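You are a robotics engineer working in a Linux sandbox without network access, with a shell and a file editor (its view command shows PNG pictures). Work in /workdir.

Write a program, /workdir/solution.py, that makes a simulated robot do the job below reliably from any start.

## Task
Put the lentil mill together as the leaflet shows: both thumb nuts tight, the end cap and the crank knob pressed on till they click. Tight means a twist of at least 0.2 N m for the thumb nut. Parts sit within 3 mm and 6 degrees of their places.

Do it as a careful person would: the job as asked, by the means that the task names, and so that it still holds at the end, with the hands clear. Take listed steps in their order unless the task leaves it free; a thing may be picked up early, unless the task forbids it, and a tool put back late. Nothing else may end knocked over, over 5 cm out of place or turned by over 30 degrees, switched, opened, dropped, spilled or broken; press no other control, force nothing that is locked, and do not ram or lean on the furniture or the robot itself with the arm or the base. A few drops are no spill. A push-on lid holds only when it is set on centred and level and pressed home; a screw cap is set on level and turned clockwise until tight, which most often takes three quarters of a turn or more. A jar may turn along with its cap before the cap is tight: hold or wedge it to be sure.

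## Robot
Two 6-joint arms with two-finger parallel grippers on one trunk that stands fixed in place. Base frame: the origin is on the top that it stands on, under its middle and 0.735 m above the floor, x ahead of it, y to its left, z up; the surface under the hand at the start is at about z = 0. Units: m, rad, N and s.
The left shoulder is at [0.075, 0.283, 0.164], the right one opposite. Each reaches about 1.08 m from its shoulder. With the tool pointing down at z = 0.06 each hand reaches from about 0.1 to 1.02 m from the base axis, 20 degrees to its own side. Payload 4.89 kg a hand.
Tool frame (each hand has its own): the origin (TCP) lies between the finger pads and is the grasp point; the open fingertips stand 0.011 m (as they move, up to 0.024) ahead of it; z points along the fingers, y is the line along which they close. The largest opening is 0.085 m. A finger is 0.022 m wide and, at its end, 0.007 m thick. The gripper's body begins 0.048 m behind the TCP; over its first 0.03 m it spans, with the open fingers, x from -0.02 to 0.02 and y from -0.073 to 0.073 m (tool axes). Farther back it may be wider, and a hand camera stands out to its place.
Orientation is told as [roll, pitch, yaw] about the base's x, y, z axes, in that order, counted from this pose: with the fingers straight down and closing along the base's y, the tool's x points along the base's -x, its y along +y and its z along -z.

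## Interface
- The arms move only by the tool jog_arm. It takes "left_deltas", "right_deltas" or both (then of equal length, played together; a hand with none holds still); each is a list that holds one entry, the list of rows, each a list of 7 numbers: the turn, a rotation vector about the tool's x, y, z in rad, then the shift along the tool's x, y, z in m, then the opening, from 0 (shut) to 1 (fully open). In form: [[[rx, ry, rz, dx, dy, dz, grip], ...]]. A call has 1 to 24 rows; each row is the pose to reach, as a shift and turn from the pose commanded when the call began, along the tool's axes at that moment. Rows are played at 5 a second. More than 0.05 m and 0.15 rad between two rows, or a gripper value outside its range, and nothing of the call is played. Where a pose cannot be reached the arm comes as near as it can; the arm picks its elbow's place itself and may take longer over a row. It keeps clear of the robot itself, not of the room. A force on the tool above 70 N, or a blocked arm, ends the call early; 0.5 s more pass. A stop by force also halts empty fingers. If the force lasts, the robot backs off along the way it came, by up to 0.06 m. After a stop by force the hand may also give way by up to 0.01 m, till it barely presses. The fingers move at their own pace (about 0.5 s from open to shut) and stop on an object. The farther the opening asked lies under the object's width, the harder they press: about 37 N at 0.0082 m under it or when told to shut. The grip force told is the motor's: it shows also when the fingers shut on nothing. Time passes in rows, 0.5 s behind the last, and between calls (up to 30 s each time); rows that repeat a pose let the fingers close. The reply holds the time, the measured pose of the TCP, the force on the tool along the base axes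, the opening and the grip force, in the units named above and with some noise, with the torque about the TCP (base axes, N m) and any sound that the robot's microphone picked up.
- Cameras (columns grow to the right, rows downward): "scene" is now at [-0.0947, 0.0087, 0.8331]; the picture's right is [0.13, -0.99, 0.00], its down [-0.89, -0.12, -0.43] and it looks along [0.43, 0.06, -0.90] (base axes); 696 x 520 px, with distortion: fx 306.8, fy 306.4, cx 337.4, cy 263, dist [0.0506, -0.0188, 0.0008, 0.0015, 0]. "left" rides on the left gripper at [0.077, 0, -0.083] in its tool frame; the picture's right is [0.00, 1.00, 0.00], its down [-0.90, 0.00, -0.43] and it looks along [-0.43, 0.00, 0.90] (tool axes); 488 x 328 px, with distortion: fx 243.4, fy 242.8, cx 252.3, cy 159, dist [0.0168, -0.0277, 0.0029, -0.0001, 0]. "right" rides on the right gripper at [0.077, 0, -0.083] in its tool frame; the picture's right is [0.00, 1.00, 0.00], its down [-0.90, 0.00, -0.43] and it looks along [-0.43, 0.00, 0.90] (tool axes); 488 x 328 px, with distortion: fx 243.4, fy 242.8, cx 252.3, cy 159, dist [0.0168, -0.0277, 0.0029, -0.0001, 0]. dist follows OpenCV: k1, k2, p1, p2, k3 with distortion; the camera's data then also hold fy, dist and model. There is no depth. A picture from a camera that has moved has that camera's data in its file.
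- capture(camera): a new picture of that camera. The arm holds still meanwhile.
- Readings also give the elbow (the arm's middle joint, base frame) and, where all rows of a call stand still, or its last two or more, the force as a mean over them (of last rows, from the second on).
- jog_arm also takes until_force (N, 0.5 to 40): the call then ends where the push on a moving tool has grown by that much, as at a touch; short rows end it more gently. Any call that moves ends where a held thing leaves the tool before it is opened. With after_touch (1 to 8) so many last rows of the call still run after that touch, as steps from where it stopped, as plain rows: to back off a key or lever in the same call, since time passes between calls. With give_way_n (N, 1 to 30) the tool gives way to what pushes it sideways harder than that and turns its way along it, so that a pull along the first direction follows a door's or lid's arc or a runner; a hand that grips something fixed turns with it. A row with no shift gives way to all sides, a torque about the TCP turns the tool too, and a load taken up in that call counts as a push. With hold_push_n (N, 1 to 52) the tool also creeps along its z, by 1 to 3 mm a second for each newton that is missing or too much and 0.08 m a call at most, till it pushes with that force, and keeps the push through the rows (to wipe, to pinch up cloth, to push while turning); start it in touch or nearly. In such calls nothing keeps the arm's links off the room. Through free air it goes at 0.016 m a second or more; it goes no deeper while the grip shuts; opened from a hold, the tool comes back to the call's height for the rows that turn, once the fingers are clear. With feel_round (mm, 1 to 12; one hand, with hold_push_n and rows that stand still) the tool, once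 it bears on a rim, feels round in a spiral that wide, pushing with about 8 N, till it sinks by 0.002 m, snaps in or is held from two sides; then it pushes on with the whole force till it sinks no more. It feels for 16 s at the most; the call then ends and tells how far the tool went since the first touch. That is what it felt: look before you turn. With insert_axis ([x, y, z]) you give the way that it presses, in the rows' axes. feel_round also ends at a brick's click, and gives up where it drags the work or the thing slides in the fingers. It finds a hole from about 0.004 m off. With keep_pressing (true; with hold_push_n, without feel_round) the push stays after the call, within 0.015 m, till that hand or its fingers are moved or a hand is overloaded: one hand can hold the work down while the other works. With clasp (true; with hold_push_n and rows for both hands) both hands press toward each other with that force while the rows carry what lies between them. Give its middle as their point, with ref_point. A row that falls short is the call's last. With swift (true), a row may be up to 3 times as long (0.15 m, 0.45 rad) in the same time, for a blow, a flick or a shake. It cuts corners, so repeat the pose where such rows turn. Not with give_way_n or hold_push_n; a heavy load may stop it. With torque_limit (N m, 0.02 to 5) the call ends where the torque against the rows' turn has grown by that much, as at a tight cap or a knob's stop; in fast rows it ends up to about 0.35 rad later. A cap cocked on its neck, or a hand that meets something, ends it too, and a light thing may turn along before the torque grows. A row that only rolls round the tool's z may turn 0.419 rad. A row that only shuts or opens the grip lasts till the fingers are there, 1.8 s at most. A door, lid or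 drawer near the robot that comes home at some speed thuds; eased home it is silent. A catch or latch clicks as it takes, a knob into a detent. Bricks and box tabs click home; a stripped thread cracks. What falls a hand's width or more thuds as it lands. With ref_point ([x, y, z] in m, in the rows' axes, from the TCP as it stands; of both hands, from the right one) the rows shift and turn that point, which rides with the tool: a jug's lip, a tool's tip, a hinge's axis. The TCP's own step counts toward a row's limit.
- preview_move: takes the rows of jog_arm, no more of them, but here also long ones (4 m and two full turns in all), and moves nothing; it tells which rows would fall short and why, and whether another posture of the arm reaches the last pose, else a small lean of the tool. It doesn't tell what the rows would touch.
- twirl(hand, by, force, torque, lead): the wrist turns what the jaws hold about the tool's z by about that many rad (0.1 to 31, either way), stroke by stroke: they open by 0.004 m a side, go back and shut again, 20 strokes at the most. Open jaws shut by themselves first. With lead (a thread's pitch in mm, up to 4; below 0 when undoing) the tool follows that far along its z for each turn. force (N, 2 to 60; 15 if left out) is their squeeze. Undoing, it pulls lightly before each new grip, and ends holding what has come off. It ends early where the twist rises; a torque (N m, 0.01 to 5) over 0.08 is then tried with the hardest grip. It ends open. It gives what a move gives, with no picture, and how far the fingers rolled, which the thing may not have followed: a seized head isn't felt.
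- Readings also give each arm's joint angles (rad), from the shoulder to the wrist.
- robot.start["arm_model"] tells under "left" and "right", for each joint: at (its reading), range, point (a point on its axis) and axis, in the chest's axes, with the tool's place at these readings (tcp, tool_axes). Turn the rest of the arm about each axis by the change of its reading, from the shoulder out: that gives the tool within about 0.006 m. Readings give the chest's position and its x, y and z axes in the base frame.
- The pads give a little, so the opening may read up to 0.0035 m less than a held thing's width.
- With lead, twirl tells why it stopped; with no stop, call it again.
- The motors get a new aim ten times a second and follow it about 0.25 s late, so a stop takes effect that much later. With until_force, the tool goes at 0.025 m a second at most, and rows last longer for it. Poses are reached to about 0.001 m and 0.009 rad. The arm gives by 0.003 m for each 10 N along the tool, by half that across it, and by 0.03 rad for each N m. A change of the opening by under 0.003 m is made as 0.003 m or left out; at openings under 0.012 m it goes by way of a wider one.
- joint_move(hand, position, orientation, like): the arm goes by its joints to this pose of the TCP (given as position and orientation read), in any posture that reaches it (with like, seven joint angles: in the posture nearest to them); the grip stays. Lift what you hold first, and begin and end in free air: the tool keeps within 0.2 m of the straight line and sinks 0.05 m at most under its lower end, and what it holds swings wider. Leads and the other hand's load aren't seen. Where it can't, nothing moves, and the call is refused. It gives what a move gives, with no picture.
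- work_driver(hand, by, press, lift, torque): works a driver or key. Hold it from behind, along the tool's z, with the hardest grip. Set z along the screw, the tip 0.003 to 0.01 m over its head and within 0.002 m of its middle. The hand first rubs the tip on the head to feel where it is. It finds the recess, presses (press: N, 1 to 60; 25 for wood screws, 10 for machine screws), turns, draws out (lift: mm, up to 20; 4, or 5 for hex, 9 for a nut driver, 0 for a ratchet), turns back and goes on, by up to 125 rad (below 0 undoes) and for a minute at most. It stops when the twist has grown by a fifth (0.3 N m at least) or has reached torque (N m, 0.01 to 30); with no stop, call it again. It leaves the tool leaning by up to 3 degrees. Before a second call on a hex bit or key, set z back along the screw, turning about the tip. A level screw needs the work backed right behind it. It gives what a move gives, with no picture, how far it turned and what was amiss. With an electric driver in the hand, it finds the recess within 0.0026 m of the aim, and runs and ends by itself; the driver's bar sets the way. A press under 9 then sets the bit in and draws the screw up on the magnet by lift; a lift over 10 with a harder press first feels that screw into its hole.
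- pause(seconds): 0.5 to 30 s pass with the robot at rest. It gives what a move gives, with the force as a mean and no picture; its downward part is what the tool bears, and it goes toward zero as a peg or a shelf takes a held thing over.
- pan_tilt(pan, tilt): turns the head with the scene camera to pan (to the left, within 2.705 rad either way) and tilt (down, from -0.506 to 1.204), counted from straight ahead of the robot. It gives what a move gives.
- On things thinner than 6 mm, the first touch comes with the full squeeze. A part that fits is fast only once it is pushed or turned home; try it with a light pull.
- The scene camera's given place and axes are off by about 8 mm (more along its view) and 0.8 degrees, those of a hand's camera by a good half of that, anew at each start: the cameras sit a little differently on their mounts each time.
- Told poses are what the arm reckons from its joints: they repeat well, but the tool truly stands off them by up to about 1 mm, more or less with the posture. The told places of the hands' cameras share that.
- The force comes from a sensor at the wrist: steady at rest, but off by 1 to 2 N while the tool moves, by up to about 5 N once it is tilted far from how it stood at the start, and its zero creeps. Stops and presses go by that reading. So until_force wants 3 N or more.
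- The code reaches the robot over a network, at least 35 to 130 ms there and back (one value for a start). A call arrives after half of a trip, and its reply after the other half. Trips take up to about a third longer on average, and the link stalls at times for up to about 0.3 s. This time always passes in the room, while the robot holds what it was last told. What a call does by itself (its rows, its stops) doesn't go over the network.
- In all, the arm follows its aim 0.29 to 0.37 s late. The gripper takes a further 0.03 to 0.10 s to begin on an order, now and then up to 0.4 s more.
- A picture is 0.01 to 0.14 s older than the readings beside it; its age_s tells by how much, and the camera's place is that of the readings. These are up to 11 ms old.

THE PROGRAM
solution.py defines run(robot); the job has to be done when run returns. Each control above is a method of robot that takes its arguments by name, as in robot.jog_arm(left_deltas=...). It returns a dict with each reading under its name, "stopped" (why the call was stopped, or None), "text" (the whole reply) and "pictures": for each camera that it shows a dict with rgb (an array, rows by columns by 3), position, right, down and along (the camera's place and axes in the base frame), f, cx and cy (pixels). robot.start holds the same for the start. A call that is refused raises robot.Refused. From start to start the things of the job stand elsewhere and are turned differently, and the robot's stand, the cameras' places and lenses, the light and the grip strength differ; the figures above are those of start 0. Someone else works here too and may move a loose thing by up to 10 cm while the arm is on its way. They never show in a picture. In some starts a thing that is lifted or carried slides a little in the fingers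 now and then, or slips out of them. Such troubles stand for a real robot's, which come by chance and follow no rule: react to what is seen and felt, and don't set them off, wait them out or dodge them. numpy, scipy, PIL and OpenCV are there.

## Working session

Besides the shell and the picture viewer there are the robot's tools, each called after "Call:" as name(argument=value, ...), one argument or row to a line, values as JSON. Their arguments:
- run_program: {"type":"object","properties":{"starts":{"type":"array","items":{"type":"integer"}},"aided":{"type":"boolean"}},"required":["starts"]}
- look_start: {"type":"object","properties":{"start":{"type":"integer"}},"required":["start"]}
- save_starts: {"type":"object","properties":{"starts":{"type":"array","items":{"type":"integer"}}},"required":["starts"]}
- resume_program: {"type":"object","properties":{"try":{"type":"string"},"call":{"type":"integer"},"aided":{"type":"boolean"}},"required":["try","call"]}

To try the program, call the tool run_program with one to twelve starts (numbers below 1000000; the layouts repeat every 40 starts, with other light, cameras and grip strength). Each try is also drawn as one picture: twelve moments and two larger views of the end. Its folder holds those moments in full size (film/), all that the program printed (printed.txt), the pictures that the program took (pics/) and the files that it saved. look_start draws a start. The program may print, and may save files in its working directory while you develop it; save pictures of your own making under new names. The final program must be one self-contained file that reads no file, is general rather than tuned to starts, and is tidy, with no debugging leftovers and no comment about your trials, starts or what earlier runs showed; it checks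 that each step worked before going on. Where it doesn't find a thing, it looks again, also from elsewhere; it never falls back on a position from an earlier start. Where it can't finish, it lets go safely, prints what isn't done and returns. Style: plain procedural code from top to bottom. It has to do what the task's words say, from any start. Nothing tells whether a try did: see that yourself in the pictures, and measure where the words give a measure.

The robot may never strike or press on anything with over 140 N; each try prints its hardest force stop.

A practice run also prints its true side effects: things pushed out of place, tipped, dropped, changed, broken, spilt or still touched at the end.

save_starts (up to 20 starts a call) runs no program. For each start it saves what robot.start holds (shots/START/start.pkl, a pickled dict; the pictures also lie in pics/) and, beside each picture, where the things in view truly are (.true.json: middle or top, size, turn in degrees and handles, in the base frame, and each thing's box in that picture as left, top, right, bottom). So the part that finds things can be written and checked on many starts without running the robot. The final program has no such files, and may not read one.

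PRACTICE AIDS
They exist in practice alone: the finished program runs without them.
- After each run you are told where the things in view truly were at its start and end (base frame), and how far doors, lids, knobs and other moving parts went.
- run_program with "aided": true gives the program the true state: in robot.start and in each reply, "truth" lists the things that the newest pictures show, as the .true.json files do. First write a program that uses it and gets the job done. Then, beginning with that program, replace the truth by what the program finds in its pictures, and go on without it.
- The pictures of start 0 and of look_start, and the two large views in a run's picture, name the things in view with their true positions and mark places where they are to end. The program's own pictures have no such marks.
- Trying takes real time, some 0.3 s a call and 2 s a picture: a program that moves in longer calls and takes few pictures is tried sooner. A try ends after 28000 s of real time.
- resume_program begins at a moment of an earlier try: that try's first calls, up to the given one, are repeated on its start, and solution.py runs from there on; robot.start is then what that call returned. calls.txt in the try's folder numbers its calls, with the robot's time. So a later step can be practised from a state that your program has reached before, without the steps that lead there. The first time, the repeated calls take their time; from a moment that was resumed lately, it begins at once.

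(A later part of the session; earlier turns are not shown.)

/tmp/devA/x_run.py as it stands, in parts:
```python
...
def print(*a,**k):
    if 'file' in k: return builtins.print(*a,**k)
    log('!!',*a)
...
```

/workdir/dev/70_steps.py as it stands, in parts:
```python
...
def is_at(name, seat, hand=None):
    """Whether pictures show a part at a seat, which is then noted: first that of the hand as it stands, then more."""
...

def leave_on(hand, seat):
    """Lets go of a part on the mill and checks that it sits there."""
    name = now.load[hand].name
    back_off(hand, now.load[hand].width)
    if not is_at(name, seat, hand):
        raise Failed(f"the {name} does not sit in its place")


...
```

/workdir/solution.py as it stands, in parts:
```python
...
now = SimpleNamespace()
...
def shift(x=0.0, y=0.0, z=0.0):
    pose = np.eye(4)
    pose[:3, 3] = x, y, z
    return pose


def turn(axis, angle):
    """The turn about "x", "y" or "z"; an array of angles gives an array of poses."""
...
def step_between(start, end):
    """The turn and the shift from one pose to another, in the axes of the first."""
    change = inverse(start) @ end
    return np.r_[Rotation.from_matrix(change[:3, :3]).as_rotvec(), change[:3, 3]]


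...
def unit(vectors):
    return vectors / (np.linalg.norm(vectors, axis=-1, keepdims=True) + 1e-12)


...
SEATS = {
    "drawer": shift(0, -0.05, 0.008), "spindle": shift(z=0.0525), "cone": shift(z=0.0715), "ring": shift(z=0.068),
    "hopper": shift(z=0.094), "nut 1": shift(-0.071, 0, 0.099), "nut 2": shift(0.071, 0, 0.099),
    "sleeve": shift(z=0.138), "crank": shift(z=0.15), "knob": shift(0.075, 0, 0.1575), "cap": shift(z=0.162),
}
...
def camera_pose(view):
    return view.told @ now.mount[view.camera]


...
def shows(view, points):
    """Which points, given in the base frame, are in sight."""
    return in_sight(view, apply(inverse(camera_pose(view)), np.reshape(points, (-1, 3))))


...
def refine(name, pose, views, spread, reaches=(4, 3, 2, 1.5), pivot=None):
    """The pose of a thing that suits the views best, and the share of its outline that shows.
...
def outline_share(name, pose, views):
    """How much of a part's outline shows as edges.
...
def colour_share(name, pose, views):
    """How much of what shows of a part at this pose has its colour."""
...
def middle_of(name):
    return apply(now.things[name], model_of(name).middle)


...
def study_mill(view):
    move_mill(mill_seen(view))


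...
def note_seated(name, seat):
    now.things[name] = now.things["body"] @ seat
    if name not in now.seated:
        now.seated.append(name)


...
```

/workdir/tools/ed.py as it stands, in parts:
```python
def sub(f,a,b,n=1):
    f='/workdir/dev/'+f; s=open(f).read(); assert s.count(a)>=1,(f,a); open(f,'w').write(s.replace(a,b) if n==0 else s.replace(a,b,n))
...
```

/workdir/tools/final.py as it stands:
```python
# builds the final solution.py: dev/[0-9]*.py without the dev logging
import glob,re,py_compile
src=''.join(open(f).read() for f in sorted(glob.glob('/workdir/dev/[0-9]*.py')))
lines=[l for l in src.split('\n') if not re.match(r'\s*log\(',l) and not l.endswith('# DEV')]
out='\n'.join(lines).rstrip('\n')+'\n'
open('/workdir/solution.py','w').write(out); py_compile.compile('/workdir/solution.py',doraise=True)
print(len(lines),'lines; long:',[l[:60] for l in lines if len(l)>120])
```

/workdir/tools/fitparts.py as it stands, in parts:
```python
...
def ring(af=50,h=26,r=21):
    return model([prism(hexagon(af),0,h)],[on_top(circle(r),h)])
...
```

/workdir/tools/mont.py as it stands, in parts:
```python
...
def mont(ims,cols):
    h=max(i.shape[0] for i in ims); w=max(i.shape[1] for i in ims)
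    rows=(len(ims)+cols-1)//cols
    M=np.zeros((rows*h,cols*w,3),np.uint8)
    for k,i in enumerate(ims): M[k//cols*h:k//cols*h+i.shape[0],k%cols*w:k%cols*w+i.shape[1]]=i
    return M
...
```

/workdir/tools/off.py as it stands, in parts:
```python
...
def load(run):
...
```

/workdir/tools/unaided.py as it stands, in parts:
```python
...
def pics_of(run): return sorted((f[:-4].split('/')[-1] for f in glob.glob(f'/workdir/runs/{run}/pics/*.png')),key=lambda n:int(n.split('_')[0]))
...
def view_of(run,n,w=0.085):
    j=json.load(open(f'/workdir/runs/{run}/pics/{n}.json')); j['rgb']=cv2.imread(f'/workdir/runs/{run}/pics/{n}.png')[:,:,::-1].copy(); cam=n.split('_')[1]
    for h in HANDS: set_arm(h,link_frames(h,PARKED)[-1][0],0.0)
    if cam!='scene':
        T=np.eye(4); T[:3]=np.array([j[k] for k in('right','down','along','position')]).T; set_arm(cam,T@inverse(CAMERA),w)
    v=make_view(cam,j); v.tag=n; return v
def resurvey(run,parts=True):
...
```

```bash
cd /workdir && ls runs/038_start229/pics | grep png | tr '\n' ' ' | cut -c1-2500; echo; cat tools/unaided.py; cat tools/mont.py; sed -n 1362,1384p solution.py
```

```text
000_left.png 000_right.png 000_scene.png 001_scene.png 007_scene.png 011_right.png 013_right.png 016_right.png 018_right.png 021_right.png 025_right.png 028_right.png 031_right.png 037_left.png 039_left.png 042_left.png 044_left.png 047_left.png 051_left.png 054_left.png 056_left.png 062_left.png 066_left.png 075_right.png 085_right.png 086_right.png 090_left.png 101_right.png 113_left.png 116_left.png 121_left.png 128_left.png 135_left.png 140_left.png 144_left.png 151_left.png 158_left.png 167_left.png 171_left.png 173_left.png 179_left.png 192_right.png 194_right.png 196_right.png 199_right.png 201_right.png 206_right.png 213_right.png 222_right.png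 225_right.png 227_right.png 232_right.png 238_right.png 244_right.png 250_left.png 288_left.png 292_right.png 294_right.png 298_right.png 305_right.png 311_right.png 315_right.png 352_right.png 355_right.png 357_right.png 361_right.png 367_right.png 375_right.png 378_right.png 380_right.png 386_right.png 392_right.png 399_right.png 403_right.png 406_right.png 413_right.png 421_right.png 425_right.png 430_left.png 482_right.png 486_right.png 492_right.png 498_right.png 499_right.png 503_left.png 518_right.png 520_right.png 

# rebuild views/state from an unaided run's pics
exec(open('/workdir/tools/off.py').read())
import json,re
def pics_of(run): return sorted((f[:-4].split('/')[-1] for f in glob.glob(f'/workdir/runs/{run}/pics/*.png')),key=lambda n:int(n.split('_')[0]))
def set_arm(h,T,w):
    j=joints_for(h,T[None])[0][0]; now.reading.update({h+'_position':T[:3,3],h+'_orientation':Rotation.from_matrix((T@inverse(DOWN))[:3,:3]).as_euler('xyz'),h+'_joint angles':np.insert(j,2,0),h+'_gripper_width':w})
def view_of(run,n,w=0.085):
    j=json.load(open(f'/workdir/runs/{run}/pics/{n}.json')); j['rgb']=cv2.imread(f'/workdir/runs/{run}/pics/{n}.png')[:,:,::-1].copy(); cam=n.split('_')[1]
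    for h in HANDS: set_arm(h,link_frames(h,PARKED)[-1][0],0.0)
    if cam!='scene':
        T=np.eye(4); T[:3]=np.array([j[k] for k in('right','down','along','position')]).T; set_arm(cam,T@inverse(CAMERA),w)
    v=make_view(cam,j); v.tag=n; return v
def resurvey(run,parts=True):
    global log
    vars(now).update(reading={},things={},mount={c:np.eye(4) for c in('left','right','scene')},load=dict.fromkeys(HANDS),seated=[],missed=[],dropped=set(),trail={},laid=[],tint=dict.fromkeys((*HANDS,'scene'),(0,0)),table_middle=0.,surveyed=False,blind=[],attempt=0,bumps=0,chance=np.random.default_rng(0),opening=dict.fromkeys(HANDS,.085))
    log=lambda *a:None
    P=pics_of(run)[3:]; sc=view_of(run,P[1]); fits=[]
    for pose,_ in search("body",sc,covered(sc,[]),lambda p:0.1<p[0]<0.55,count=10)[0]: fits.append(refine("body",shift(z=-pose[2,3])@pose,[sc],[1e-4,1e-4,0.1,0.015,0.015,0.002],(8,6,4,3,2)))
    now.things['body']=ranked(fits)[0][0]; now.table_middle=table_middle(sc,now.things['body'][1,3])
    V=[view_of(run,n,0.0 if k%8<5 else .085) for k,n in enumerate(P[2:18])]; A=[sc]+V
    calibrate([v for v in A if shows(v,middle_of('body'))[0]]); now.table_middle=table_middle(sc,now.things['body'][1,3])
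    for c in('left','right','scene'): now.tint[c]=table_tint([v for v in A if v.camera==c])
    find_footprints(A)
    if parts: find_parts({'right':V[:5],'left':V[8:13]},V)
    now.surveyed=True
import pickle,sys,numpy as np,cv2
# usage: mont.py shots.pkl out.png cols scale idx... [rot]
def mont(ims,cols):
    h=max(i.shape[0] for i in ims); w=max(i.shape[1] for i in ims)
    rows=(len(ims)+cols-1)//cols
    M=np.zeros((rows*h,cols*w,3),np.uint8)
    for k,i in enumerate(ims): M[k//cols*h:k//cols*h+i.shape[0],k%cols*w:k%cols*w+i.shape[1]]=i
    return M
if __name__=='__main__':
    a=sys.argv
    sh=pickle.load(open(a[1],'rb')); cols=int(a[3]); sc=float(a[4])
    rot='rot' in a; gam='gam' in a
    crop=[x for x in a if x.startswith('crop=')]
    idx=[int(x) for x in a[5:] if x.lstrip('-').isdigit()] or range(len(sh))
    ims=[]
    for i in idx:
        im=sh[i]['pic']['rgb']
        if crop:
            l,t,r,b=map(int,crop[0][5:].split(',')); im=im[t:b,l:r]
        if gam: im=(255*(im/255.)**0.6).astype(np.uint8)
        if rot: im=im[::-1,::-1]
        im=cv2.resize(im,None,fx=sc,fy=sc,interpolation=cv2.INTER_CUBIC)
        cv2.putText(im,f"{i} {sh[i]['tag']}",(3,14),0,0.45,(0,255,0),1)
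        ims.append(im)
    cv2.imwrite(a[2],mont(ims,cols)[:,:,::-1])
def likeness(name, pose, views):
    """How well a loose part at this pose agrees with the views and with how it can lie, from 0 to 1."""
    points, standing = apply(pose, model_of(name).inside), name == "spindle" and abs(pose[2, 2]) > 0.4
    likely = math.exp(-(max(0, abs(hovering(name, pose)) - 0.002) / 0.008) ** 2)
    likely *= min(1, sum(shown_share(name, pose, view) for view in views) / 0.7) ** 2
    if set(things_at(points, 0.003)) - {name, "holder", *boards()} or not on_table(points.mean(axis=0)):
        likely *= 0.4
    if alike(name, pose)[:, 2, 2].max() < 0.7:
        likely *= TOPPLES.get(kind_of(name), 0.95 if name in now.dropped else 0.7)
    if standing and "holder" in now.things and name not in now.dropped:
        likely *= 1 if lean(pose) < 0.2 and np.linalg.norm((pose - now.things["holder"])[:2, 3]) < 0.01 else 0.5
    if any(is_same(kind_of(name), pose, other, 0.01) for missed, other in now.missed if missed == name):
        likely *= 0.6
    return likely * merit(outline_share(name, pose, views), colour_share(name, pose, views))


def fit_from(name, pose, views, reaches=(6, 4, 3, 2, 2, 1.5)):
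    """Refines a guess at the pose of a loose part and gives it with its likeness."""
    views = [view for view in views if shows(view, apply(pose, model_of(name).inside)).any()]
    pose, _ = refine(name, pose, views, [0.15, 0.15, 0.15, 0.005, 0.005, 0.003], reaches)
    return pose, likeness(name, pose, views)
```

```bash
cd /workdir && cat > /tmp/m1.py <<'E'
import sys,cv2,glob
sys.path.insert(0,'/workdir/tools')
from mont import mont
P=['151_left','158_left','167_left','171_left','173_left','179_left','192_right','194_right','196_right','199_right','201_right','206_right']
ims=[]
for p in P:
    im=cv2.imread(f'/workdir/runs/038_start229/pics/{p}.png'); cv2.putText(im,p,(3,14),0,0.5,(0,255,0),1); ims.append(im)
cv2.imwrite('/tmp/m229.png',mont(ims,3))
E
python3 /tmp/m1.py; sed -n 1828,1845p solution.py; sed -n 2061,2163p solution.py; grep -n "def refine" -A45 solution.py; grep -n "def colour_share" -A25 solution.py; grep -n "def outline_share" -A14 solution.py; grep -n "left the tool\|def jog" -B2 -A22 solution.py | head -80
```

```text
def pick(name, grasp, views):
    """Takes a part up, after a last look at it from just above."""
    hand = grasp.hand
    approach(hand, now.things[name] @ grasp.tool, grasp.width)
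    view = take_view(hand)
    pose, _ = settled(name, now.things[name], [*views, view])
    share = refine(name, pose, [view], [0.02, 0.02, 0.02, 0.0005, 0.0005, 0.0005], (2, 1.5))[1]
    if share < 0.2 and shows(view, apply(pose, model_of(name).inside)).mean() > 0.6:
        raise Failed(f"the {name} is no longer where it was")
    if lean(pose) > 1:
        pose = pose @ turn("z", -step_between(now.things[name], pose)[2])
    now.things[name] = pose
    close_in(hand, name, pose @ grasp.tool, grasp.width)
    now.load[hand] = SimpleNamespace(name=name, in_hand=inverse(grasp.tool), width=grasp.width, way_out=None)
    rises = [shift(z=height) @ tool_pose(hand) for height in np.arange(LIFTS[-1][2, 3], 0.17, 0.02)]
    go_straight(hand, rises[np.argmax(gaps_at(hand, np.array(rises)).min(axis=1) > -0.002)], 0.4)


def study_mill(view):
    move_mill(mill_seen(view))


def find_mill():
    clear_hands()
    spot_body()
    views = body_views(next(hands_for(middle_of("body"))))
    pose, share = refine("body", now.things["body"], views, [1e-4, 1e-4, 0.03, 0.01, 0.01, 0.002],
                         (20, 10, 6, 4, 3, 2, 1.5))
    if share < 0.35:
        raise Failed("the mill is not to be found")
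    move_mill(pose)
    now.mill_lost = False


def load_seen(hand, views, tilting):
    """The pose at which the part in a hand shows best, and its share there.

    It may have slid between the pads, most readily downward, and if tilting is set also turned.
    """
    load, tool = now.load[hand], tool_pose(hand)
    pads = tool @ shift(z=fingertip(load.width) - 0.006) @ turn("y", math.atan2(-tool[2, 0], -tool[2, 2]))
    local = inverse(pads) @ now.things[load.name]
    spread = [0.01, 0.1, 0.02, 0.002, 0.001, 0.003] if tilting else [0.01, 0.01, 0.01, 0.0004, 0.001, 0.003]
    far = max(0.009, np.ptp(model_of(load.name).corners[:, 2]) / 5)
    fits = []
    for angle, drop in itertools.product((0, -0.12, 0.12, -0.3, 0.3) if tilting else [0], np.arange(0, far, 0.004)):
        pose, share = refine(load.name, pads @ nudge([0, angle, 0, 0, 0, drop]) @ local, views, spread,
                             (6, 4, 3, 2, 1.5), pads)
        slide = step_between(pads, pose @ inverse(local))
        fits.append((pose, share - 0.3 * abs(slide[1]) - 0.07 * np.linalg.norm(slide[3:]) / far))
    pose, share = max(fits, key=lambda fit: fit[1])
    return pose, share


def note_hold(hand, pose):
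    load = now.load[hand]
    load.in_hand, now.things[load.name] = inverse(tool_pose(hand)) @ pose, pose


def watch(hand):
    """Finds how the part lies in a hand with the help of the other hand's camera, and gives the views."""
    load, other = now.load[hand], other_hand(hand)
    views, closing = [take_view(hand)], tool_pose(hand)[:3, 1]
    aside = 0.75 if model_of(load.name).radius > 0.03 else 0.3
    own = apart_from(views, middle_of(load.name))
    study_mill(views[0])
    if view := look_at(other, middle_of(load.name), [0.18, 0.22, 0.26, 0.3, 0.36], [0.9, 1.15, 1.4],
                       lambda ways, joints: 3 * np.abs(np.abs(ways @ closing) - aside) + own(ways, joints)):
        view.told = now.things["body"] @ inverse(mill_seen(view)) @ view.told
        views.append(view)
        park(other)
    level, tilted = (load_seen(hand, views, tilting) for tilting in (False, True))
    pose, share = tilted if tilted[1] > level[1] + 0.03 else level
    if share < 0.2:
        raise Failed(f"the {load.name} is not to be seen in the fingers")
    note_hold(hand, pose)
    if load.name == "spindle" and len(views) == 2:
        other_way = refine("spindle", upended("spindle", pose), views, [0.01, 0.01, 0.1, 0.001, 0.001, 0.003])[0]
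        if outline_share("spindle", other_way, views) > outline_share("spindle", pose, views):
            note_hold(hand, other_way)
            raise Failed("the spindle is upside down")
    return views


def hover(hand, pose):
    """Carries a part to a pose in the body's frame, and makes sure of the mill and of the hold there."""
    travel(hand, carrying(hand, now.things["body"] @ pose))
    view = take_view(hand)
    study_mill(view)
    level, tilted = (load_seen(hand, [view], tilting) for tilting in (False, True))
    if level[1] < 0.28 or tilted[1] > level[1] + 0.1 or now.load[hand].name in now.dropped & {"spindle"}:
        return watch(hand)
    note_hold(hand, level[0])
    return [view]


def crank_seen(views):
    """The pose of the crank in the body's frame as the views show it, and its share there."""
    body = now.things["body"]
    fits = [refine("crank", body @ turn("z", angle) @ seat_of("crank"), views,
                   [0.015, 0.015, 0.1, 0.0007, 0.0007, 0.0007], pivot=body @ HUB) for angle in np.arange(-5, 6) * 0.11]
    shown = np.array([sum(shown_share("crank", pose, view) for view in views) for pose, _ in fits])
    swings = np.array([heading(inverse(now.things["crank"]) @ pose) for pose, _ in fits])
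    shares = np.array([share for _, share in fits]) * np.sqrt(shown / max(0.4, shown.max())) - 0.25 * np.abs(swings)
    pose, share = fits[shares.argmax()][0], shares.max()
    return inverse(body) @ pose, share


def offset_for(name, views):
    """How far the place for the knob or the cap is off, in the body's frame, as the crank stands in the views."""
    if name in ("knob", "cap"):
        crank, share = crank_seen(views)
        if share > 0.25:
            note_seated("crank", crank)
        crank = inverse(now.things["body"]) @ now.things["crank"]
        if name == "knob":
            return crank @ inverse(seat_of("crank"))
        return shift(*apply(crank, [0, 0, 0.006])[:2])
    return np.eye(4)


988:def refine(name, pose, views, spread, reaches=(4, 3, 2, 1.5), pivot=None):
989-    """The pose of a thing that suits the views best, and the share of its outline that shows.
990-
991-    The spread is told in the frame of the pivot, or else in the base's axes about the thing's middle.
992-    """
993-    pivot = shift(*apply(pose, model_of(name).middle)) if pivot is None else pivot
994-    cameras, local = [inverse(camera_pose(view)) for view in views], inverse(pivot) @ pose
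995-
996-    def sightings(step):
997-        trial = pivot @ nudge(step) @ local
998-        return [(view, name, camera @ trial) for view, camera in zip(views, cameras)]
999-
1000-    step, share = fit_edges(sightings, spread, reaches)
1001-    return pivot @ nudge(step) @ local, share
1002-
1003-
1004-# ---------------------------------------------------------------------------------------------
1005-# Searching pictures for things
1006-# ---------------------------------------------------------------------------------------------
1007-
1008-DIRECTIONS = 8
1009-UNSEEN = 0.2
1010-
1011-# The colours of things, as the ranges of three logarithms: how much redder and how much bluer than
1012-# the table they are, and how much brighter than what lies round them.
1013-RED = [(0.4, 3), (-0.1, 0.7), (-4, 4)]
1014-PINK = [(0.02, 0.6), (0.17, 0.6), (-0.3, 4)]
1015-BRASS = [(-0.25, 0.45), (-3, -0.3), (-4, 4)]
1016-WOOD = [(-0.12, 0.22), (-0.42, -0.09), (-4, 4)]
1017-PALE_WOOD = [(-0.15, 0.1), (-0.2, 0.1), (0.15, 4)]
1018-WHITE = [(-0.28, -0.08), (0.17, 0.4), (-0.5, 4)]
1019-BLACK = [(-0.42, -0.1), (0.2, 0.5), (-4, -0.9)]
1020-DULL_STEEL = [(-0.5, 0.08), (-0.08, 0.5), (-4, -0.25)]
1021-SHINY_STEEL = [(-0.27, -0.04), (0.1, 0.36), (-4, 4)]
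1022-GREY = [(-0.3, -0.11), (0.17, 0.4), (-4, 4)]
1023-GREEN = [(-3, -0.27), (-0.3, 0.18), (-0.8, 4)]
1024-COLOURS = {"hopper": [RED, PINK], "nut": [BRASS], "sleeve": [BRASS], "drawer": [WOOD, PALE_WOOD], "knob": [WOOD],
1025-           "cap": [WHITE], "crank": [BLACK], "spindle": [SHINY_STEEL], "cone": [DULL_STEEL, SHINY_STEEL],
1026-           "ring": [DULL_STEEL, SHINY_STEEL], "stripe": [GREEN], "linen": [GREY]}
1027-
1028-
1029-def colour_map(view, kind):
1030-    """How well each pixel has the colour of a kind of thing, from 0 to 1."""
1031-    if kind not in view.matches:
1032-        red, green, blue = np.moveaxis(np.log(cv2.blur(view.colour, (3, 3)) + 8), -1, 0)
1033-        around = cv2.resize(cv2.medianBlur(view.colour[::4, ::4, 1].astype(np.uint8), 27), tuple(view.size))
1350:def colour_share(name, pose, views):
1351-    """How much of what shows of a part at this pose has its colour."""
1352-    points, colours = apply(pose, model_of(name).inside), []
1353-    kind = "ring" if name == "spindle" and abs(pose[2, 2]) > 0.4 else kind_of(name)
1354-    for view in views:
1355-        camera = camera_pose(view)
1356-        seen = points[shows(view, points) & ~behind_things(points, camera[:3, 3], [name])]
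1357-        column, row = to_pixels(view, apply(inverse(camera), seen)).round().astype(int).T
1358-        colours += list(colour_map(view, kind)[row, column])
1359-    return np.mean(colours) if colours else 0.0
1360-
1361-
1362-def likeness(name, pose, views):
1363-    """How well a loose part at this pose agrees with the views and with how it can lie, from 0 to 1."""
1364-    points, standing = apply(pose, model_of(name).inside), name == "spindle" and abs(pose[2, 2]) > 0.4
1365-    likely = math.exp(-(max(0, abs(hovering(name, pose)) - 0.002) / 0.008) ** 2)
1366-    likely *= min(1, sum(shown_share(name, pose, view) for view in views) / 0.7) ** 2
1367-    if set(things_at(points, 0.003)) - {name, "holder", *boards()} or not on_table(points.mean(axis=0)):
1368-        likely *= 0.4
1369-    if alike(name, pose)[:, 2, 2].max() < 0.7:
1370-        likely *= TOPPLES.get(kind_of(name), 0.95 if name in now.dropped else 0.7)
1371-    if standing and "holder" in now.things and name not in now.dropped:
1372-        likely *= 1 if lean(pose) < 0.2 and np.linalg.norm((pose - now.things["holder"])[:2, 3]) < 0.01 else 0.5
1373-    if any(is_same(kind_of(name), pose, other, 0.01) for missed, other in now.missed if missed == name):
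1374-        likely *= 0.6
1375-    return likely * merit(outline_share(name, pose, views), colour_share(name, pose, views))
1331:def outline_share(name, pose, views):
1332-    """How much of a part's outline shows as edges.
1333-
1334-    The direction in which least of it does counts as much as all the rest, or any long edge would pass for a part.
1335-    """
1336-    ways = turn("z", np.arange(32) * math.pi / 32)[:, :2, 0]
1337-    shares, sizes = [(0.0, 0.0)], [1e-9]
1338-    for view in views:
1339-        local = inverse(camera_pose(view)) @ pose
1340-        if len(shown := outline(view, name, local)) >= 8:
1341-            pixels, normals, lengths = drawn(view, model_of(name), local, shown)
1342-            edges, clear = find_edges(view, pixels, normals, 1.5)
1343-            hits = clear * np.exp(-((edges - pixels) ** 2).sum(axis=1))
1344-            weights = np.minimum(lengths, 6)[:, None] * (normals @ ways.T) ** 2
1345-            shares.append(((hits @ weights).sum() / weights.sum(), (hits @ weights / (weights.sum(axis=0) + 1)).min()))
596-
597-
598:def jog(hand, poses, **options):
599-    return play(hand, [step_between(now.aim[hand], pose) for pose in poses], **options)
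600-
601-
602-def set_grip(hand, opening):
603-    now.opening[hand] = opening
604-    jog(hand, [now.aim[hand]])
605-
606-
607-def feel_to(hand, goal, force, pace=0.002):
608-    """Goes straight towards a pose, by pace a row, and tells whether a push stopped the hand."""
609-    path = straight(now.aim[hand], goal, pace)[1:]
610-    return any(jog(hand, part, until_force=force) for part in np.array_split(path, math.ceil(len(path) / 24)))
611-
612-
613-def follow(hand, path, speed=1.0):
614-    """Moves along a finely spaced path, starting and stopping softly."""
615-    now.trail[hand] = path
616-    steps = np.array([step_between(a, b) for a, b in zip(path, path[1:])])
617-    joint_steps = np.abs(np.diff(joints_for(hand, path)[0], axis=0)).max(axis=1)
618-    cost = np.max([np.linalg.norm(steps[:, 3:], axis=1) / 0.04, np.linalg.norm(steps[:, :3], axis=1) / 0.12,
619-                   np.minimum(joint_steps, 0.3) / 0.2], axis=0) / speed
620-    clock = np.r_[0, np.cumsum(cost + 1e-9)]
```

View /tmp/m229.png

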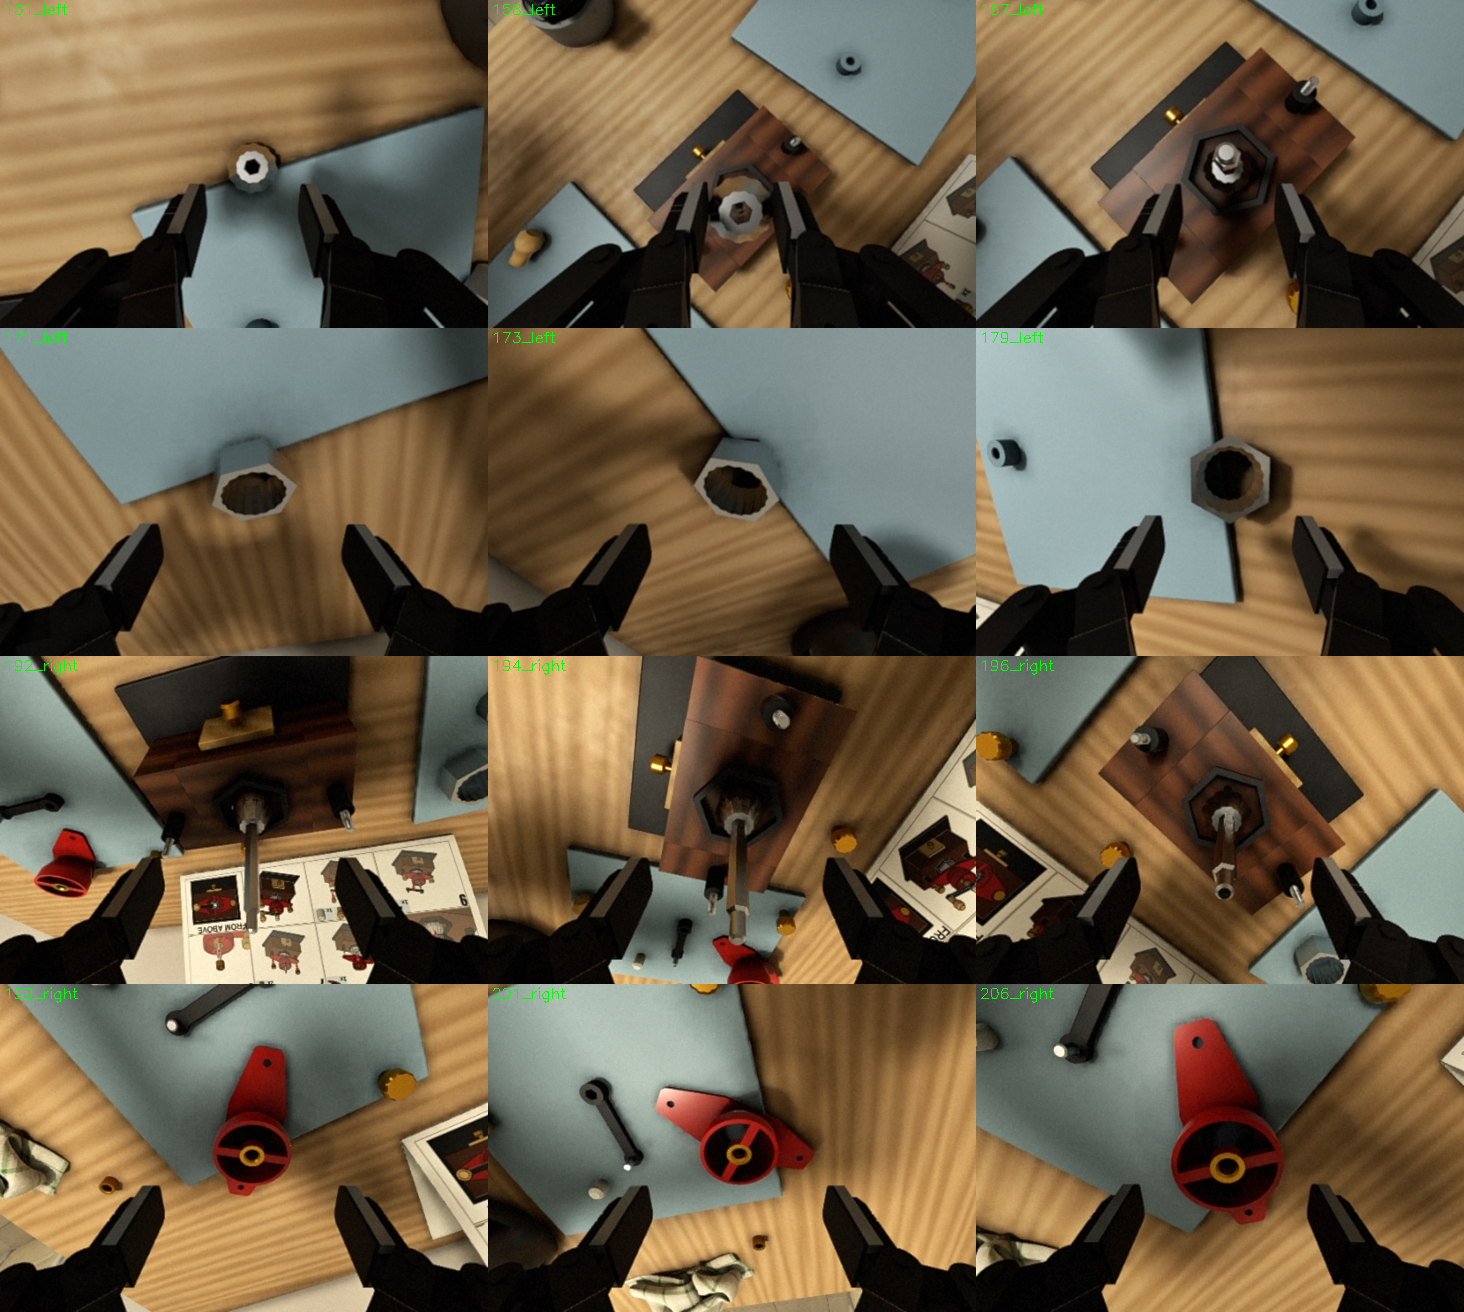

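```bash
cd /workdir && nproc; grep -n "now.dropped" solution.py; cat > /tmp/ev.py <<'E'
import sys
exec(open('/workdir/tools/unaided.py').read())
run=sys.argv[1]; lo,hi=int(sys.argv[2]),int(sys.argv[3])
resurvey(run,parts=False)
for n in('drawer','spindle','cone'): note_seated(n,SEATS[n])
for p in pics_of(run):
    k=int(p.split('_')[0])
    if not lo<=k<=hi or 'scene' in p: continue
    now.things['ring']=now.things['body']@SEATS['ring']
    v=view_of(run,p); m=middle_of('ring'); c=camera_pose(v)[:3,3]
    if not shows(v,m)[0] or np.linalg.norm(c-m)>0.25: continue
    try: study_mill(v)
    except Failed: continue
    place=now.things['body']@SEATS['ring']
    pose,share=refine('ring',place,[v],[0.02,0.02,0.04,0.001,0.001,0.002]); miss=step_between(place,pose)
    ok=np.abs(miss[3:]).max()<0.003 and math.hypot(*miss[:2])<0.1 and share>0.32+50*np.linalg.norm(miss[3:])
    print(run[-3:],p,'dist %.2f up %.2f share %.2f miss'%(np.linalg.norm(c-m),unit(c-m)[2],share),np.round(miss[3:]*1000,1),ok,'outl %.2f col %.2f'%(outline_share('ring',pose,[v]),colour_share('ring',pose,[v])),flush=True)
E
(OMP_NUM_THREADS=1 timeout 70 python3 /tmp/ev.py 038_start229 160 197 > /tmp/e1 2>&1 &
OMP_NUM_THREADS=1 timeout 70 python3 /tmp/ev.py 038_start230 150 230 > /tmp/e2 2>&1 &
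OMP_NUM_THREADS=1 timeout 70 python3 /tmp/ev.py 038_start234 150 215 > /tmp/e3 2>&1 &
OMP_NUM_THREADS=1 timeout 70 python3 /tmp/ev.py 038_start232 160 240 > /tmp/e4 2>&1 & wait); cat /tmp/e1 /tmp/e2 /tmp/e3 /tmp/e4; sed -n 560,596p solution.py; sed -n 2320,2380p solution.py
```

```text
2
1370:        likely *= TOPPLES.get(kind_of(name), 0.95 if name in now.dropped else 0.7)
1371:    if standing and "holder" in now.things and name not in now.dropped:
2133:    if level[1] < 0.28 or tilted[1] > level[1] + 0.1 or now.load[hand].name in now.dropped & {"spindle"}:
2419:                now.dropped.add(load.name)
229 167_left dist 0.17 up 1.00 share 0.42 miss [ 0.4 -1.5 -0.6] True outl 0.37 col 0.84
229 192_right dist 0.20 up 0.70 share 0.20 miss [-0.8 -0.1 -1.2] False outl 0.21 col 0.84
229 194_right dist 0.17 up 0.86 share 0.18 miss [ 0.   0.2 -1.5] False outl 0.15 col 0.83
229 196_right dist 0.17 up 0.96 share 0.47 miss [ 1.4  0.  -1. ] True outl 0.47 col 0.14
230 161_left dist 0.21 up 0.93 share 0.27 miss [-1.1  1.5  0.5] False outl 0.18 col 0.50
230 169_left dist 0.21 up 0.92 share 0.28 miss [-0.8  1.5  0.5] False outl 0.20 col 0.51
230 189_left dist 0.25 up 1.00 share 0.31 miss [-0.2 -0.  -0.7] False outl 0.33 col 0.82
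230 198_left dist 0.17 up 1.00 share 0.53 miss [-1.8  1.1 -0.6] True outl 0.45 col 0.76
230 227_left dist 0.14 up 0.95 share 0.40 miss [ 0.9 -0.3  0.8] True outl 0.34 col 1.00
234 150_left dist 0.25 up 1.00 share 0.28 miss [-0.  -0.2 -0.2] False outl 0.28 col 0.85
234 159_left dist 0.17 up 1.00 share 0.50 miss [-0.1  1.8 -0.3] True outl 0.43 col 0.70
234 185_left dist 0.14 up 0.95 share 0.38 miss [1.4 0.3 1.2] False outl 0.32 col 0.98
234 205_left dist 0.17 up 0.98 share 0.89 miss [ 0.1 -0.1  1.2] True outl 0.95 col 0.94
232 180_left dist 0.17 up 0.69 share 0.15 miss [ 0.4 -0.1  0.5] False outl 0.15 col 0.72
232 206_left dist 0.23 up 0.94 share 0.25 miss [-0.8  1.5  0.7] False outl 0.19 col 0.48
232 214_left dist 0.22 up 0.93 share 0.24 miss [-1.1  1.5  0.6] False outl 0.17 col 0.55
232 230_left dist 0.21 up 0.82 share 0.21 miss [-0.7  1.3 -0.6] False outl 0.20 col 0.52
232 239_left dist 0.17 up 0.58 share 0.13 miss [ 0.1 -0.   0.7] False outl 0.12 col 0.51
    now.reading.update(reply)
    now.heard += str(reply.get("heard") or "")
    for hand, load in now.load.items():
        if load:
            now.things[load.name] = tool_pose(hand) @ load.in_hand
    return reply


def force_on(hand):
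    return np.array(now.reading[hand + "_force"])


def deltas(hand, steps):
    return {hand + "_deltas": [[[*map(float, step), now.opening[hand] / FULL_OPENING] for step in steps]]}


def play(hand, steps, **options):
    """Plays steps from the commanded pose, kept in now.aim; tells whether an asked limit ended them."""
    way = [now.aim[hand] @ nudge(step) for step in [np.zeros(6), *steps]]
    stopped = record(now.robot.jog_arm(**deltas(hand, steps), **options))["stopped"]
    now.aim[hand] = tool_pose(hand) if stopped else way[-1]
    now.parked.discard(hand)
    if stopped and not (options and any(word in stopped for word in ("asked", "torque", "twist"))):
        if "blocked" in stopped:
            retreat(hand, way)
        raise Failed(f"the {hand} arm stopped: {stopped}")
    return bool(stopped)


def retreat(hand, way):
    """Takes a blocked arm a little back along the way that it came."""
    now.bumps += 1
    reached = np.argmin([np.linalg.norm(pose - now.aim[hand]) for pose in way])
    back = straight(now.aim[hand], way[max(0, reached - 2)], 0.015)[1:25]
    record(now.robot.jog_arm(**deltas(hand, [step_between(now.aim[hand], pose) for pose in back])))
    now.aim[hand] = tool_pose(hand)

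def tighten(name):
    """Runs a nut down its stud with long strokes of the wrist, then twists it tight."""
    width, turns = MODELS["nut"].grips[0].width, turn("z", np.radians(np.arange(0, 360, 10)))
    grip_pose = SEATS[name] @ shift(z=0.0175 + fingertip(width)) @ DOWN
    for hand in hands_for(middle_of(name)):
        poses = now.things["body"] @ grip_pose @ turns
        spins = joints_for(hand, poses)[0][:, 5]
        if arm_gap(hand, poses[np.abs(spins) < 2.8]).min() > 0:
            break
    else:
        raise Failed(f"neither hand can turn the {name}")
    grip_pose = grip_pose @ turns[np.abs(spins - np.clip(joint_angles(hand)[5], -2.0, 2.0)).argmin()]
    approach(hand, now.things["body"] @ grip_pose, width)
    study_mill(take_view(hand))
    close_in(hand, name, now.things["body"] @ grip_pose, width)
    try:
        turned, feed = 0.0, 0.001
        while turned < 32 and not now.attempt:
            angle = min(33 - turned, 2.7 - spin_of(hand))
            turned += angle
            stiff = roll(hand, angle, feed + angle / (2 * math.pi) * MM, torque_limit=0.15)
            set_grip(hand, width + 0.009)
            roll(hand, (-2.7 if turned < 32 and not stiff else 0.0) - spin_of(hand), -feed)
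            set_grip(hand, width - 0.007)
            feed = 0.0
            if stiff:
                break
        tight = any(twist_tight(hand) for _ in range(3))
    finally:
        now.aim[hand] = tool_pose(hand)
        back_off(hand, width)
    if not tight or not is_at(name, SEATS[name], hand):
        raise Failed(f"the {name} is not tight")


def press_on(name):
    """Presses the knob or the cap on till it clicks. Under the knob the crank dips, and the hand goes along."""
    if name in now.seated:
        return
    moves = np.array([shift(z=0.3 * CLEAR[name]), *[dipped(0.27)] * (name == "knob"), shift(z=CLEAR[name])])
    hand, goal = fetch(name, seat_of(name), moves)
    views = hover(hand, moves[-1] @ goal)
    now.heard = ""
    goal = slide_in(hand, goal @ shift(z=0.002), shift(*goal[:3, 2] * (CLEAR[name] - 0.002)), views)
    body, rest = now.things["body"], now.aim[hand]
    pose, path, unloaded = inverse(body) @ now.things[name], [rest], force_on(hand)
    while "snap" not in now.heard and len(path) < 26:
        push = (force_on(hand) - unloaded)[2]
        if push > 30 or (push < 2 and len(path) > 7):
            break
        dips = name == "knob" and len(path) < 14
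        pose = dipped(0.02) @ pose @ shift(z=-0.0005) if dips else pose @ shift(z=-0.0012)
        path.append(carrying(hand, body @ pose))
        jog(hand, straight(path[-2], path[-1], 0.001)[1:])
    jog(hand, [*path[::-2], rest])
    if "snap" not in now.heard:
        raise Failed(f"the {name} did not click")
    note_seated(name, goal @ shift(z=-0.002))
    back_off(hand, now.load[hand].width)
```

```bash
cd /workdir && cat > /tmp/ev2.py <<'E'
import sys
exec(open('/workdir/tools/unaided.py').read())
for run in sys.argv[1:]:
  try:
    resurvey(run,parts=False)
    for n in('drawer','spindle','cone'): note_seated(n,SEATS[n])
    out=[]
    for p in pics_of(run):
        k=int(p.split('_')[0])
        if not 150<=k<=330 or 'scene' in p: continue
        j=json.load(open(f'/workdir/runs/{run}/pics/{p}.json'))
        now.things['ring']=now.things['body']@SEATS['ring']; m=middle_of('ring')
        if np.linalg.norm(np.array(j['position'])-m)>0.195: continue
        v=view_of(run,p); c=camera_pose(v)[:3,3]
        if not shows(v,m)[0]: continue
        try: study_mill(v)
        except Failed: continue
        place=now.things['body']@SEATS['ring']
        pose,share=refine('ring',place,[v],[0.02,0.02,0.04,0.001,0.001,0.002]); miss=step_between(place,pose)
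        out.append('%s:%.2f/%.2f'%(p,share,share-50*np.linalg.norm(miss[3:])))
        if share>0.7: break
    print(run[-3:],*out,flush=True)
  except Exception as e: print(run,repr(e))
E
(OMP_NUM_THREADS=1 timeout 100 python3 /tmp/ev2.py 038_start{224,225,226,227,228,230} 037_start{212,213,214,215,216,217} > /tmp/e1 2>&1 &
OMP_NUM_THREADS=1 timeout 100 python3 /tmp/ev2.py 038_start{231,232,233,235} 037_start{218,219,220,221,222,223} > /tmp/e2 2>&1 & wait); cat /tmp/e1 /tmp/e2; grep -n "now.attempt and is_at\|0.32 + 50\|^LET_GO\|^HUB" dev/[0-9]*.py; cat tools/ed.py
```

```text
224 150_left:0.14/0.08 180_left:0.43/0.33 211_left:0.91/0.83
225 166_left:0.41/0.34 190_left:0.18/0.08 206_left:0.84/0.80
226 156_left:0.46/0.37 186_left:0.89/0.82
227 187_left:0.21/0.05 250_left:0.54/-0.06 276_left:0.93/0.89
231 206_left:0.45/0.35 234_left:0.81/0.71
232 180_left:0.15/0.12 239_left:0.13/0.10 264_left:0.87/0.77
233 153_left:0.48/0.39 179_left:0.88/0.80
235 161_left:0.14/0.08 191_left:0.34/0.29 205_left:0.86/0.78
dev/70_steps.py:8:LET_GO = {"cone": 0.005, "nut": 0.0065}
dev/70_steps.py:9:HUB = SEATS["crank"] @ shift(z=0.006)
dev/70_steps.py:210:            if is_near and share > 0.32 + 50 * np.linalg.norm(miss[3:]):
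dev/70_steps.py:236:    if now.attempt and is_at("drawer", shift(y=0.003) @ half_in):
dev/70_steps.py:274:    if now.attempt and is_at(name, seat):
def sub(f,a,b,n=1):
    f='/workdir/dev/'+f; s=open(f).read(); assert s.count(a)>=1,(f,a); open(f,'w').write(s.replace(a,b) if n==0 else s.replace(a,b,n))
def cut(f,a,b,new):
    f='/workdir/dev/'+f; s=open(f).read(); i=s.index(a); j=s.index(b,i) if b else len(s); open(f,'w').write(s[:i]+new+s[j:])
```

```bash
cd /workdir && cat > /tmp/ed1.py <<'E'
exec(open('/workdir/tools/ed.py').read())
f='70_steps.py'
sub(f,'HUB = SEATS["crank"] @ shift(z=0.006)\n','HUB = SEATS["crank"] @ shift(z=0.006)\n\n# How much of a seated part\'s outline has to show, if more than usual: the empty socket resembles the ring.\nLEAST_SHARE = {"ring": 0.55}\n')
sub(f,'share > 0.32 + 50 * np.linalg.norm(miss[3:])','share > LEAST_SHARE.get(name, 0.32) + 50 * np.linalg.norm(miss[3:])')
sub(f,'def leave_on(hand, seat):','''def is_already_at(name, seat):
    """Whether a broken-off attempt has left a part at its seat, which cannot be if it was last far from there."""
    place = now.things["body"] @ seat
    is_near = np.linalg.norm((now.things.get(name, place) - place)[:2, 3]) < 0.06
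    return now.attempt > 0 and is_near and is_at(name, seat)


def leave_on(hand, seat):''')
sub(f,'if now.attempt and is_at("drawer", shift(y=0.003) @ half_in):','if is_already_at("drawer", shift(y=0.003) @ half_in):')
sub(f,'if now.attempt and is_at(name, seat):','if is_already_at(name, seat):')
E
python3 /tmp/ed1.py && python3 tools/final.py && diff /tmp/sol_038.py solution.py; cp solution.py /tmp/sol_039.py
python3 - <<'E'
import solution as s, numpy as np
s.is_at=lambda n,seat:True
s.now.things={'body':s.shift(0.317,-0.027,0)@s.turn('z',-1.6)}
for att in (0,1):
    s.now.attempt=att
    s.now.things.pop('ring',None); r=[s.is_already_at('ring',s.SEATS['ring'])]
    for p in ((0.39,0.17,0.2),(0.34,-0.02,0.2)):
        s.now.things['ring']=s.shift(*p); r.append(s.is_already_at('ring',s.SEATS['ring']))
    print(att,r)
E
for r in runs/038_start*; do echo $r $(stat -c %y $r/pics/000_scene.png | cut -c12-19) $(stat -c %y $r/pics/$(ls $r/pics | grep png | sort -n | sed -n 6p) | cut -c12-19) $(stat -c %y $r/printed.txt | cut -c12-19) $(stat -c %y $r/film.png | cut -c12-19); done
```

```text
2480 lines; long: []
2035a2036,2038
> # How much of a seated part's outline has to show, if more than usual: the empty socket resembles the ring.
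> LEAST_SHARE = {"ring": 0.55}
> 
2229c2232
<             if is_near and share > 0.32 + 50 * np.linalg.norm(miss[3:]):
---
>             if is_near and share > LEAST_SHARE.get(name, 0.32) + 50 * np.linalg.norm(miss[3:]):
2243a2247,2253
> def is_already_at(name, seat):
>     """Whether a broken-off attempt has left a part at its seat, which cannot be if it was last far from there."""
>     place = now.things["body"] @ seat
>     is_near = np.linalg.norm((now.things.get(name, place) - place)[:2, 3]) < 0.06
>     return now.attempt > 0 and is_near and is_at(name, seat)
> 
> 
2255c2265
<     if now.attempt and is_at("drawer", shift(y=0.003) @ half_in):
---
>     if is_already_at("drawer", shift(y=0.003) @ half_in):
2291c2301
<     if now.attempt and is_at(name, seat):
---
>     if is_already_at(name, seat):
0 [False, False, False]
1 [True, np.False_, True]
runs/038_start224 00:00:00 00:00:00 03:37:46 00:00:00
runs/038_start225 00:00:00 00:00:00 03:50:47 00:00:00
runs/038_start226 00:00:00 00:00:00 03:09:27 00:00:00
runs/038_start227 00:00:00 00:00:00 03:37:20 00:00:00
runs/038_start228 00:00:00 00:00:00 03:08:58 00:00:00
runs/038_start229 00:00:00 00:00:00 03:41:58 00:00:00
runs/038_start230 00:00:00 00:00:00 03:09:27 00:00:00
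runs/038_start231 00:00:00 00:00:00 03:08:58 00:00:00
runs/038_start232 00:00:00 00:00:00 03:35:05 00:00:00
runs/038_start233 00:00:00 00:00:00 03:10:00 00:00:00
runs/038_start234 00:00:00 00:00:00 03:10:00 00:00:00
runs/038_start235 00:00:00 00:00:00 03:09:27 00:00:00
```

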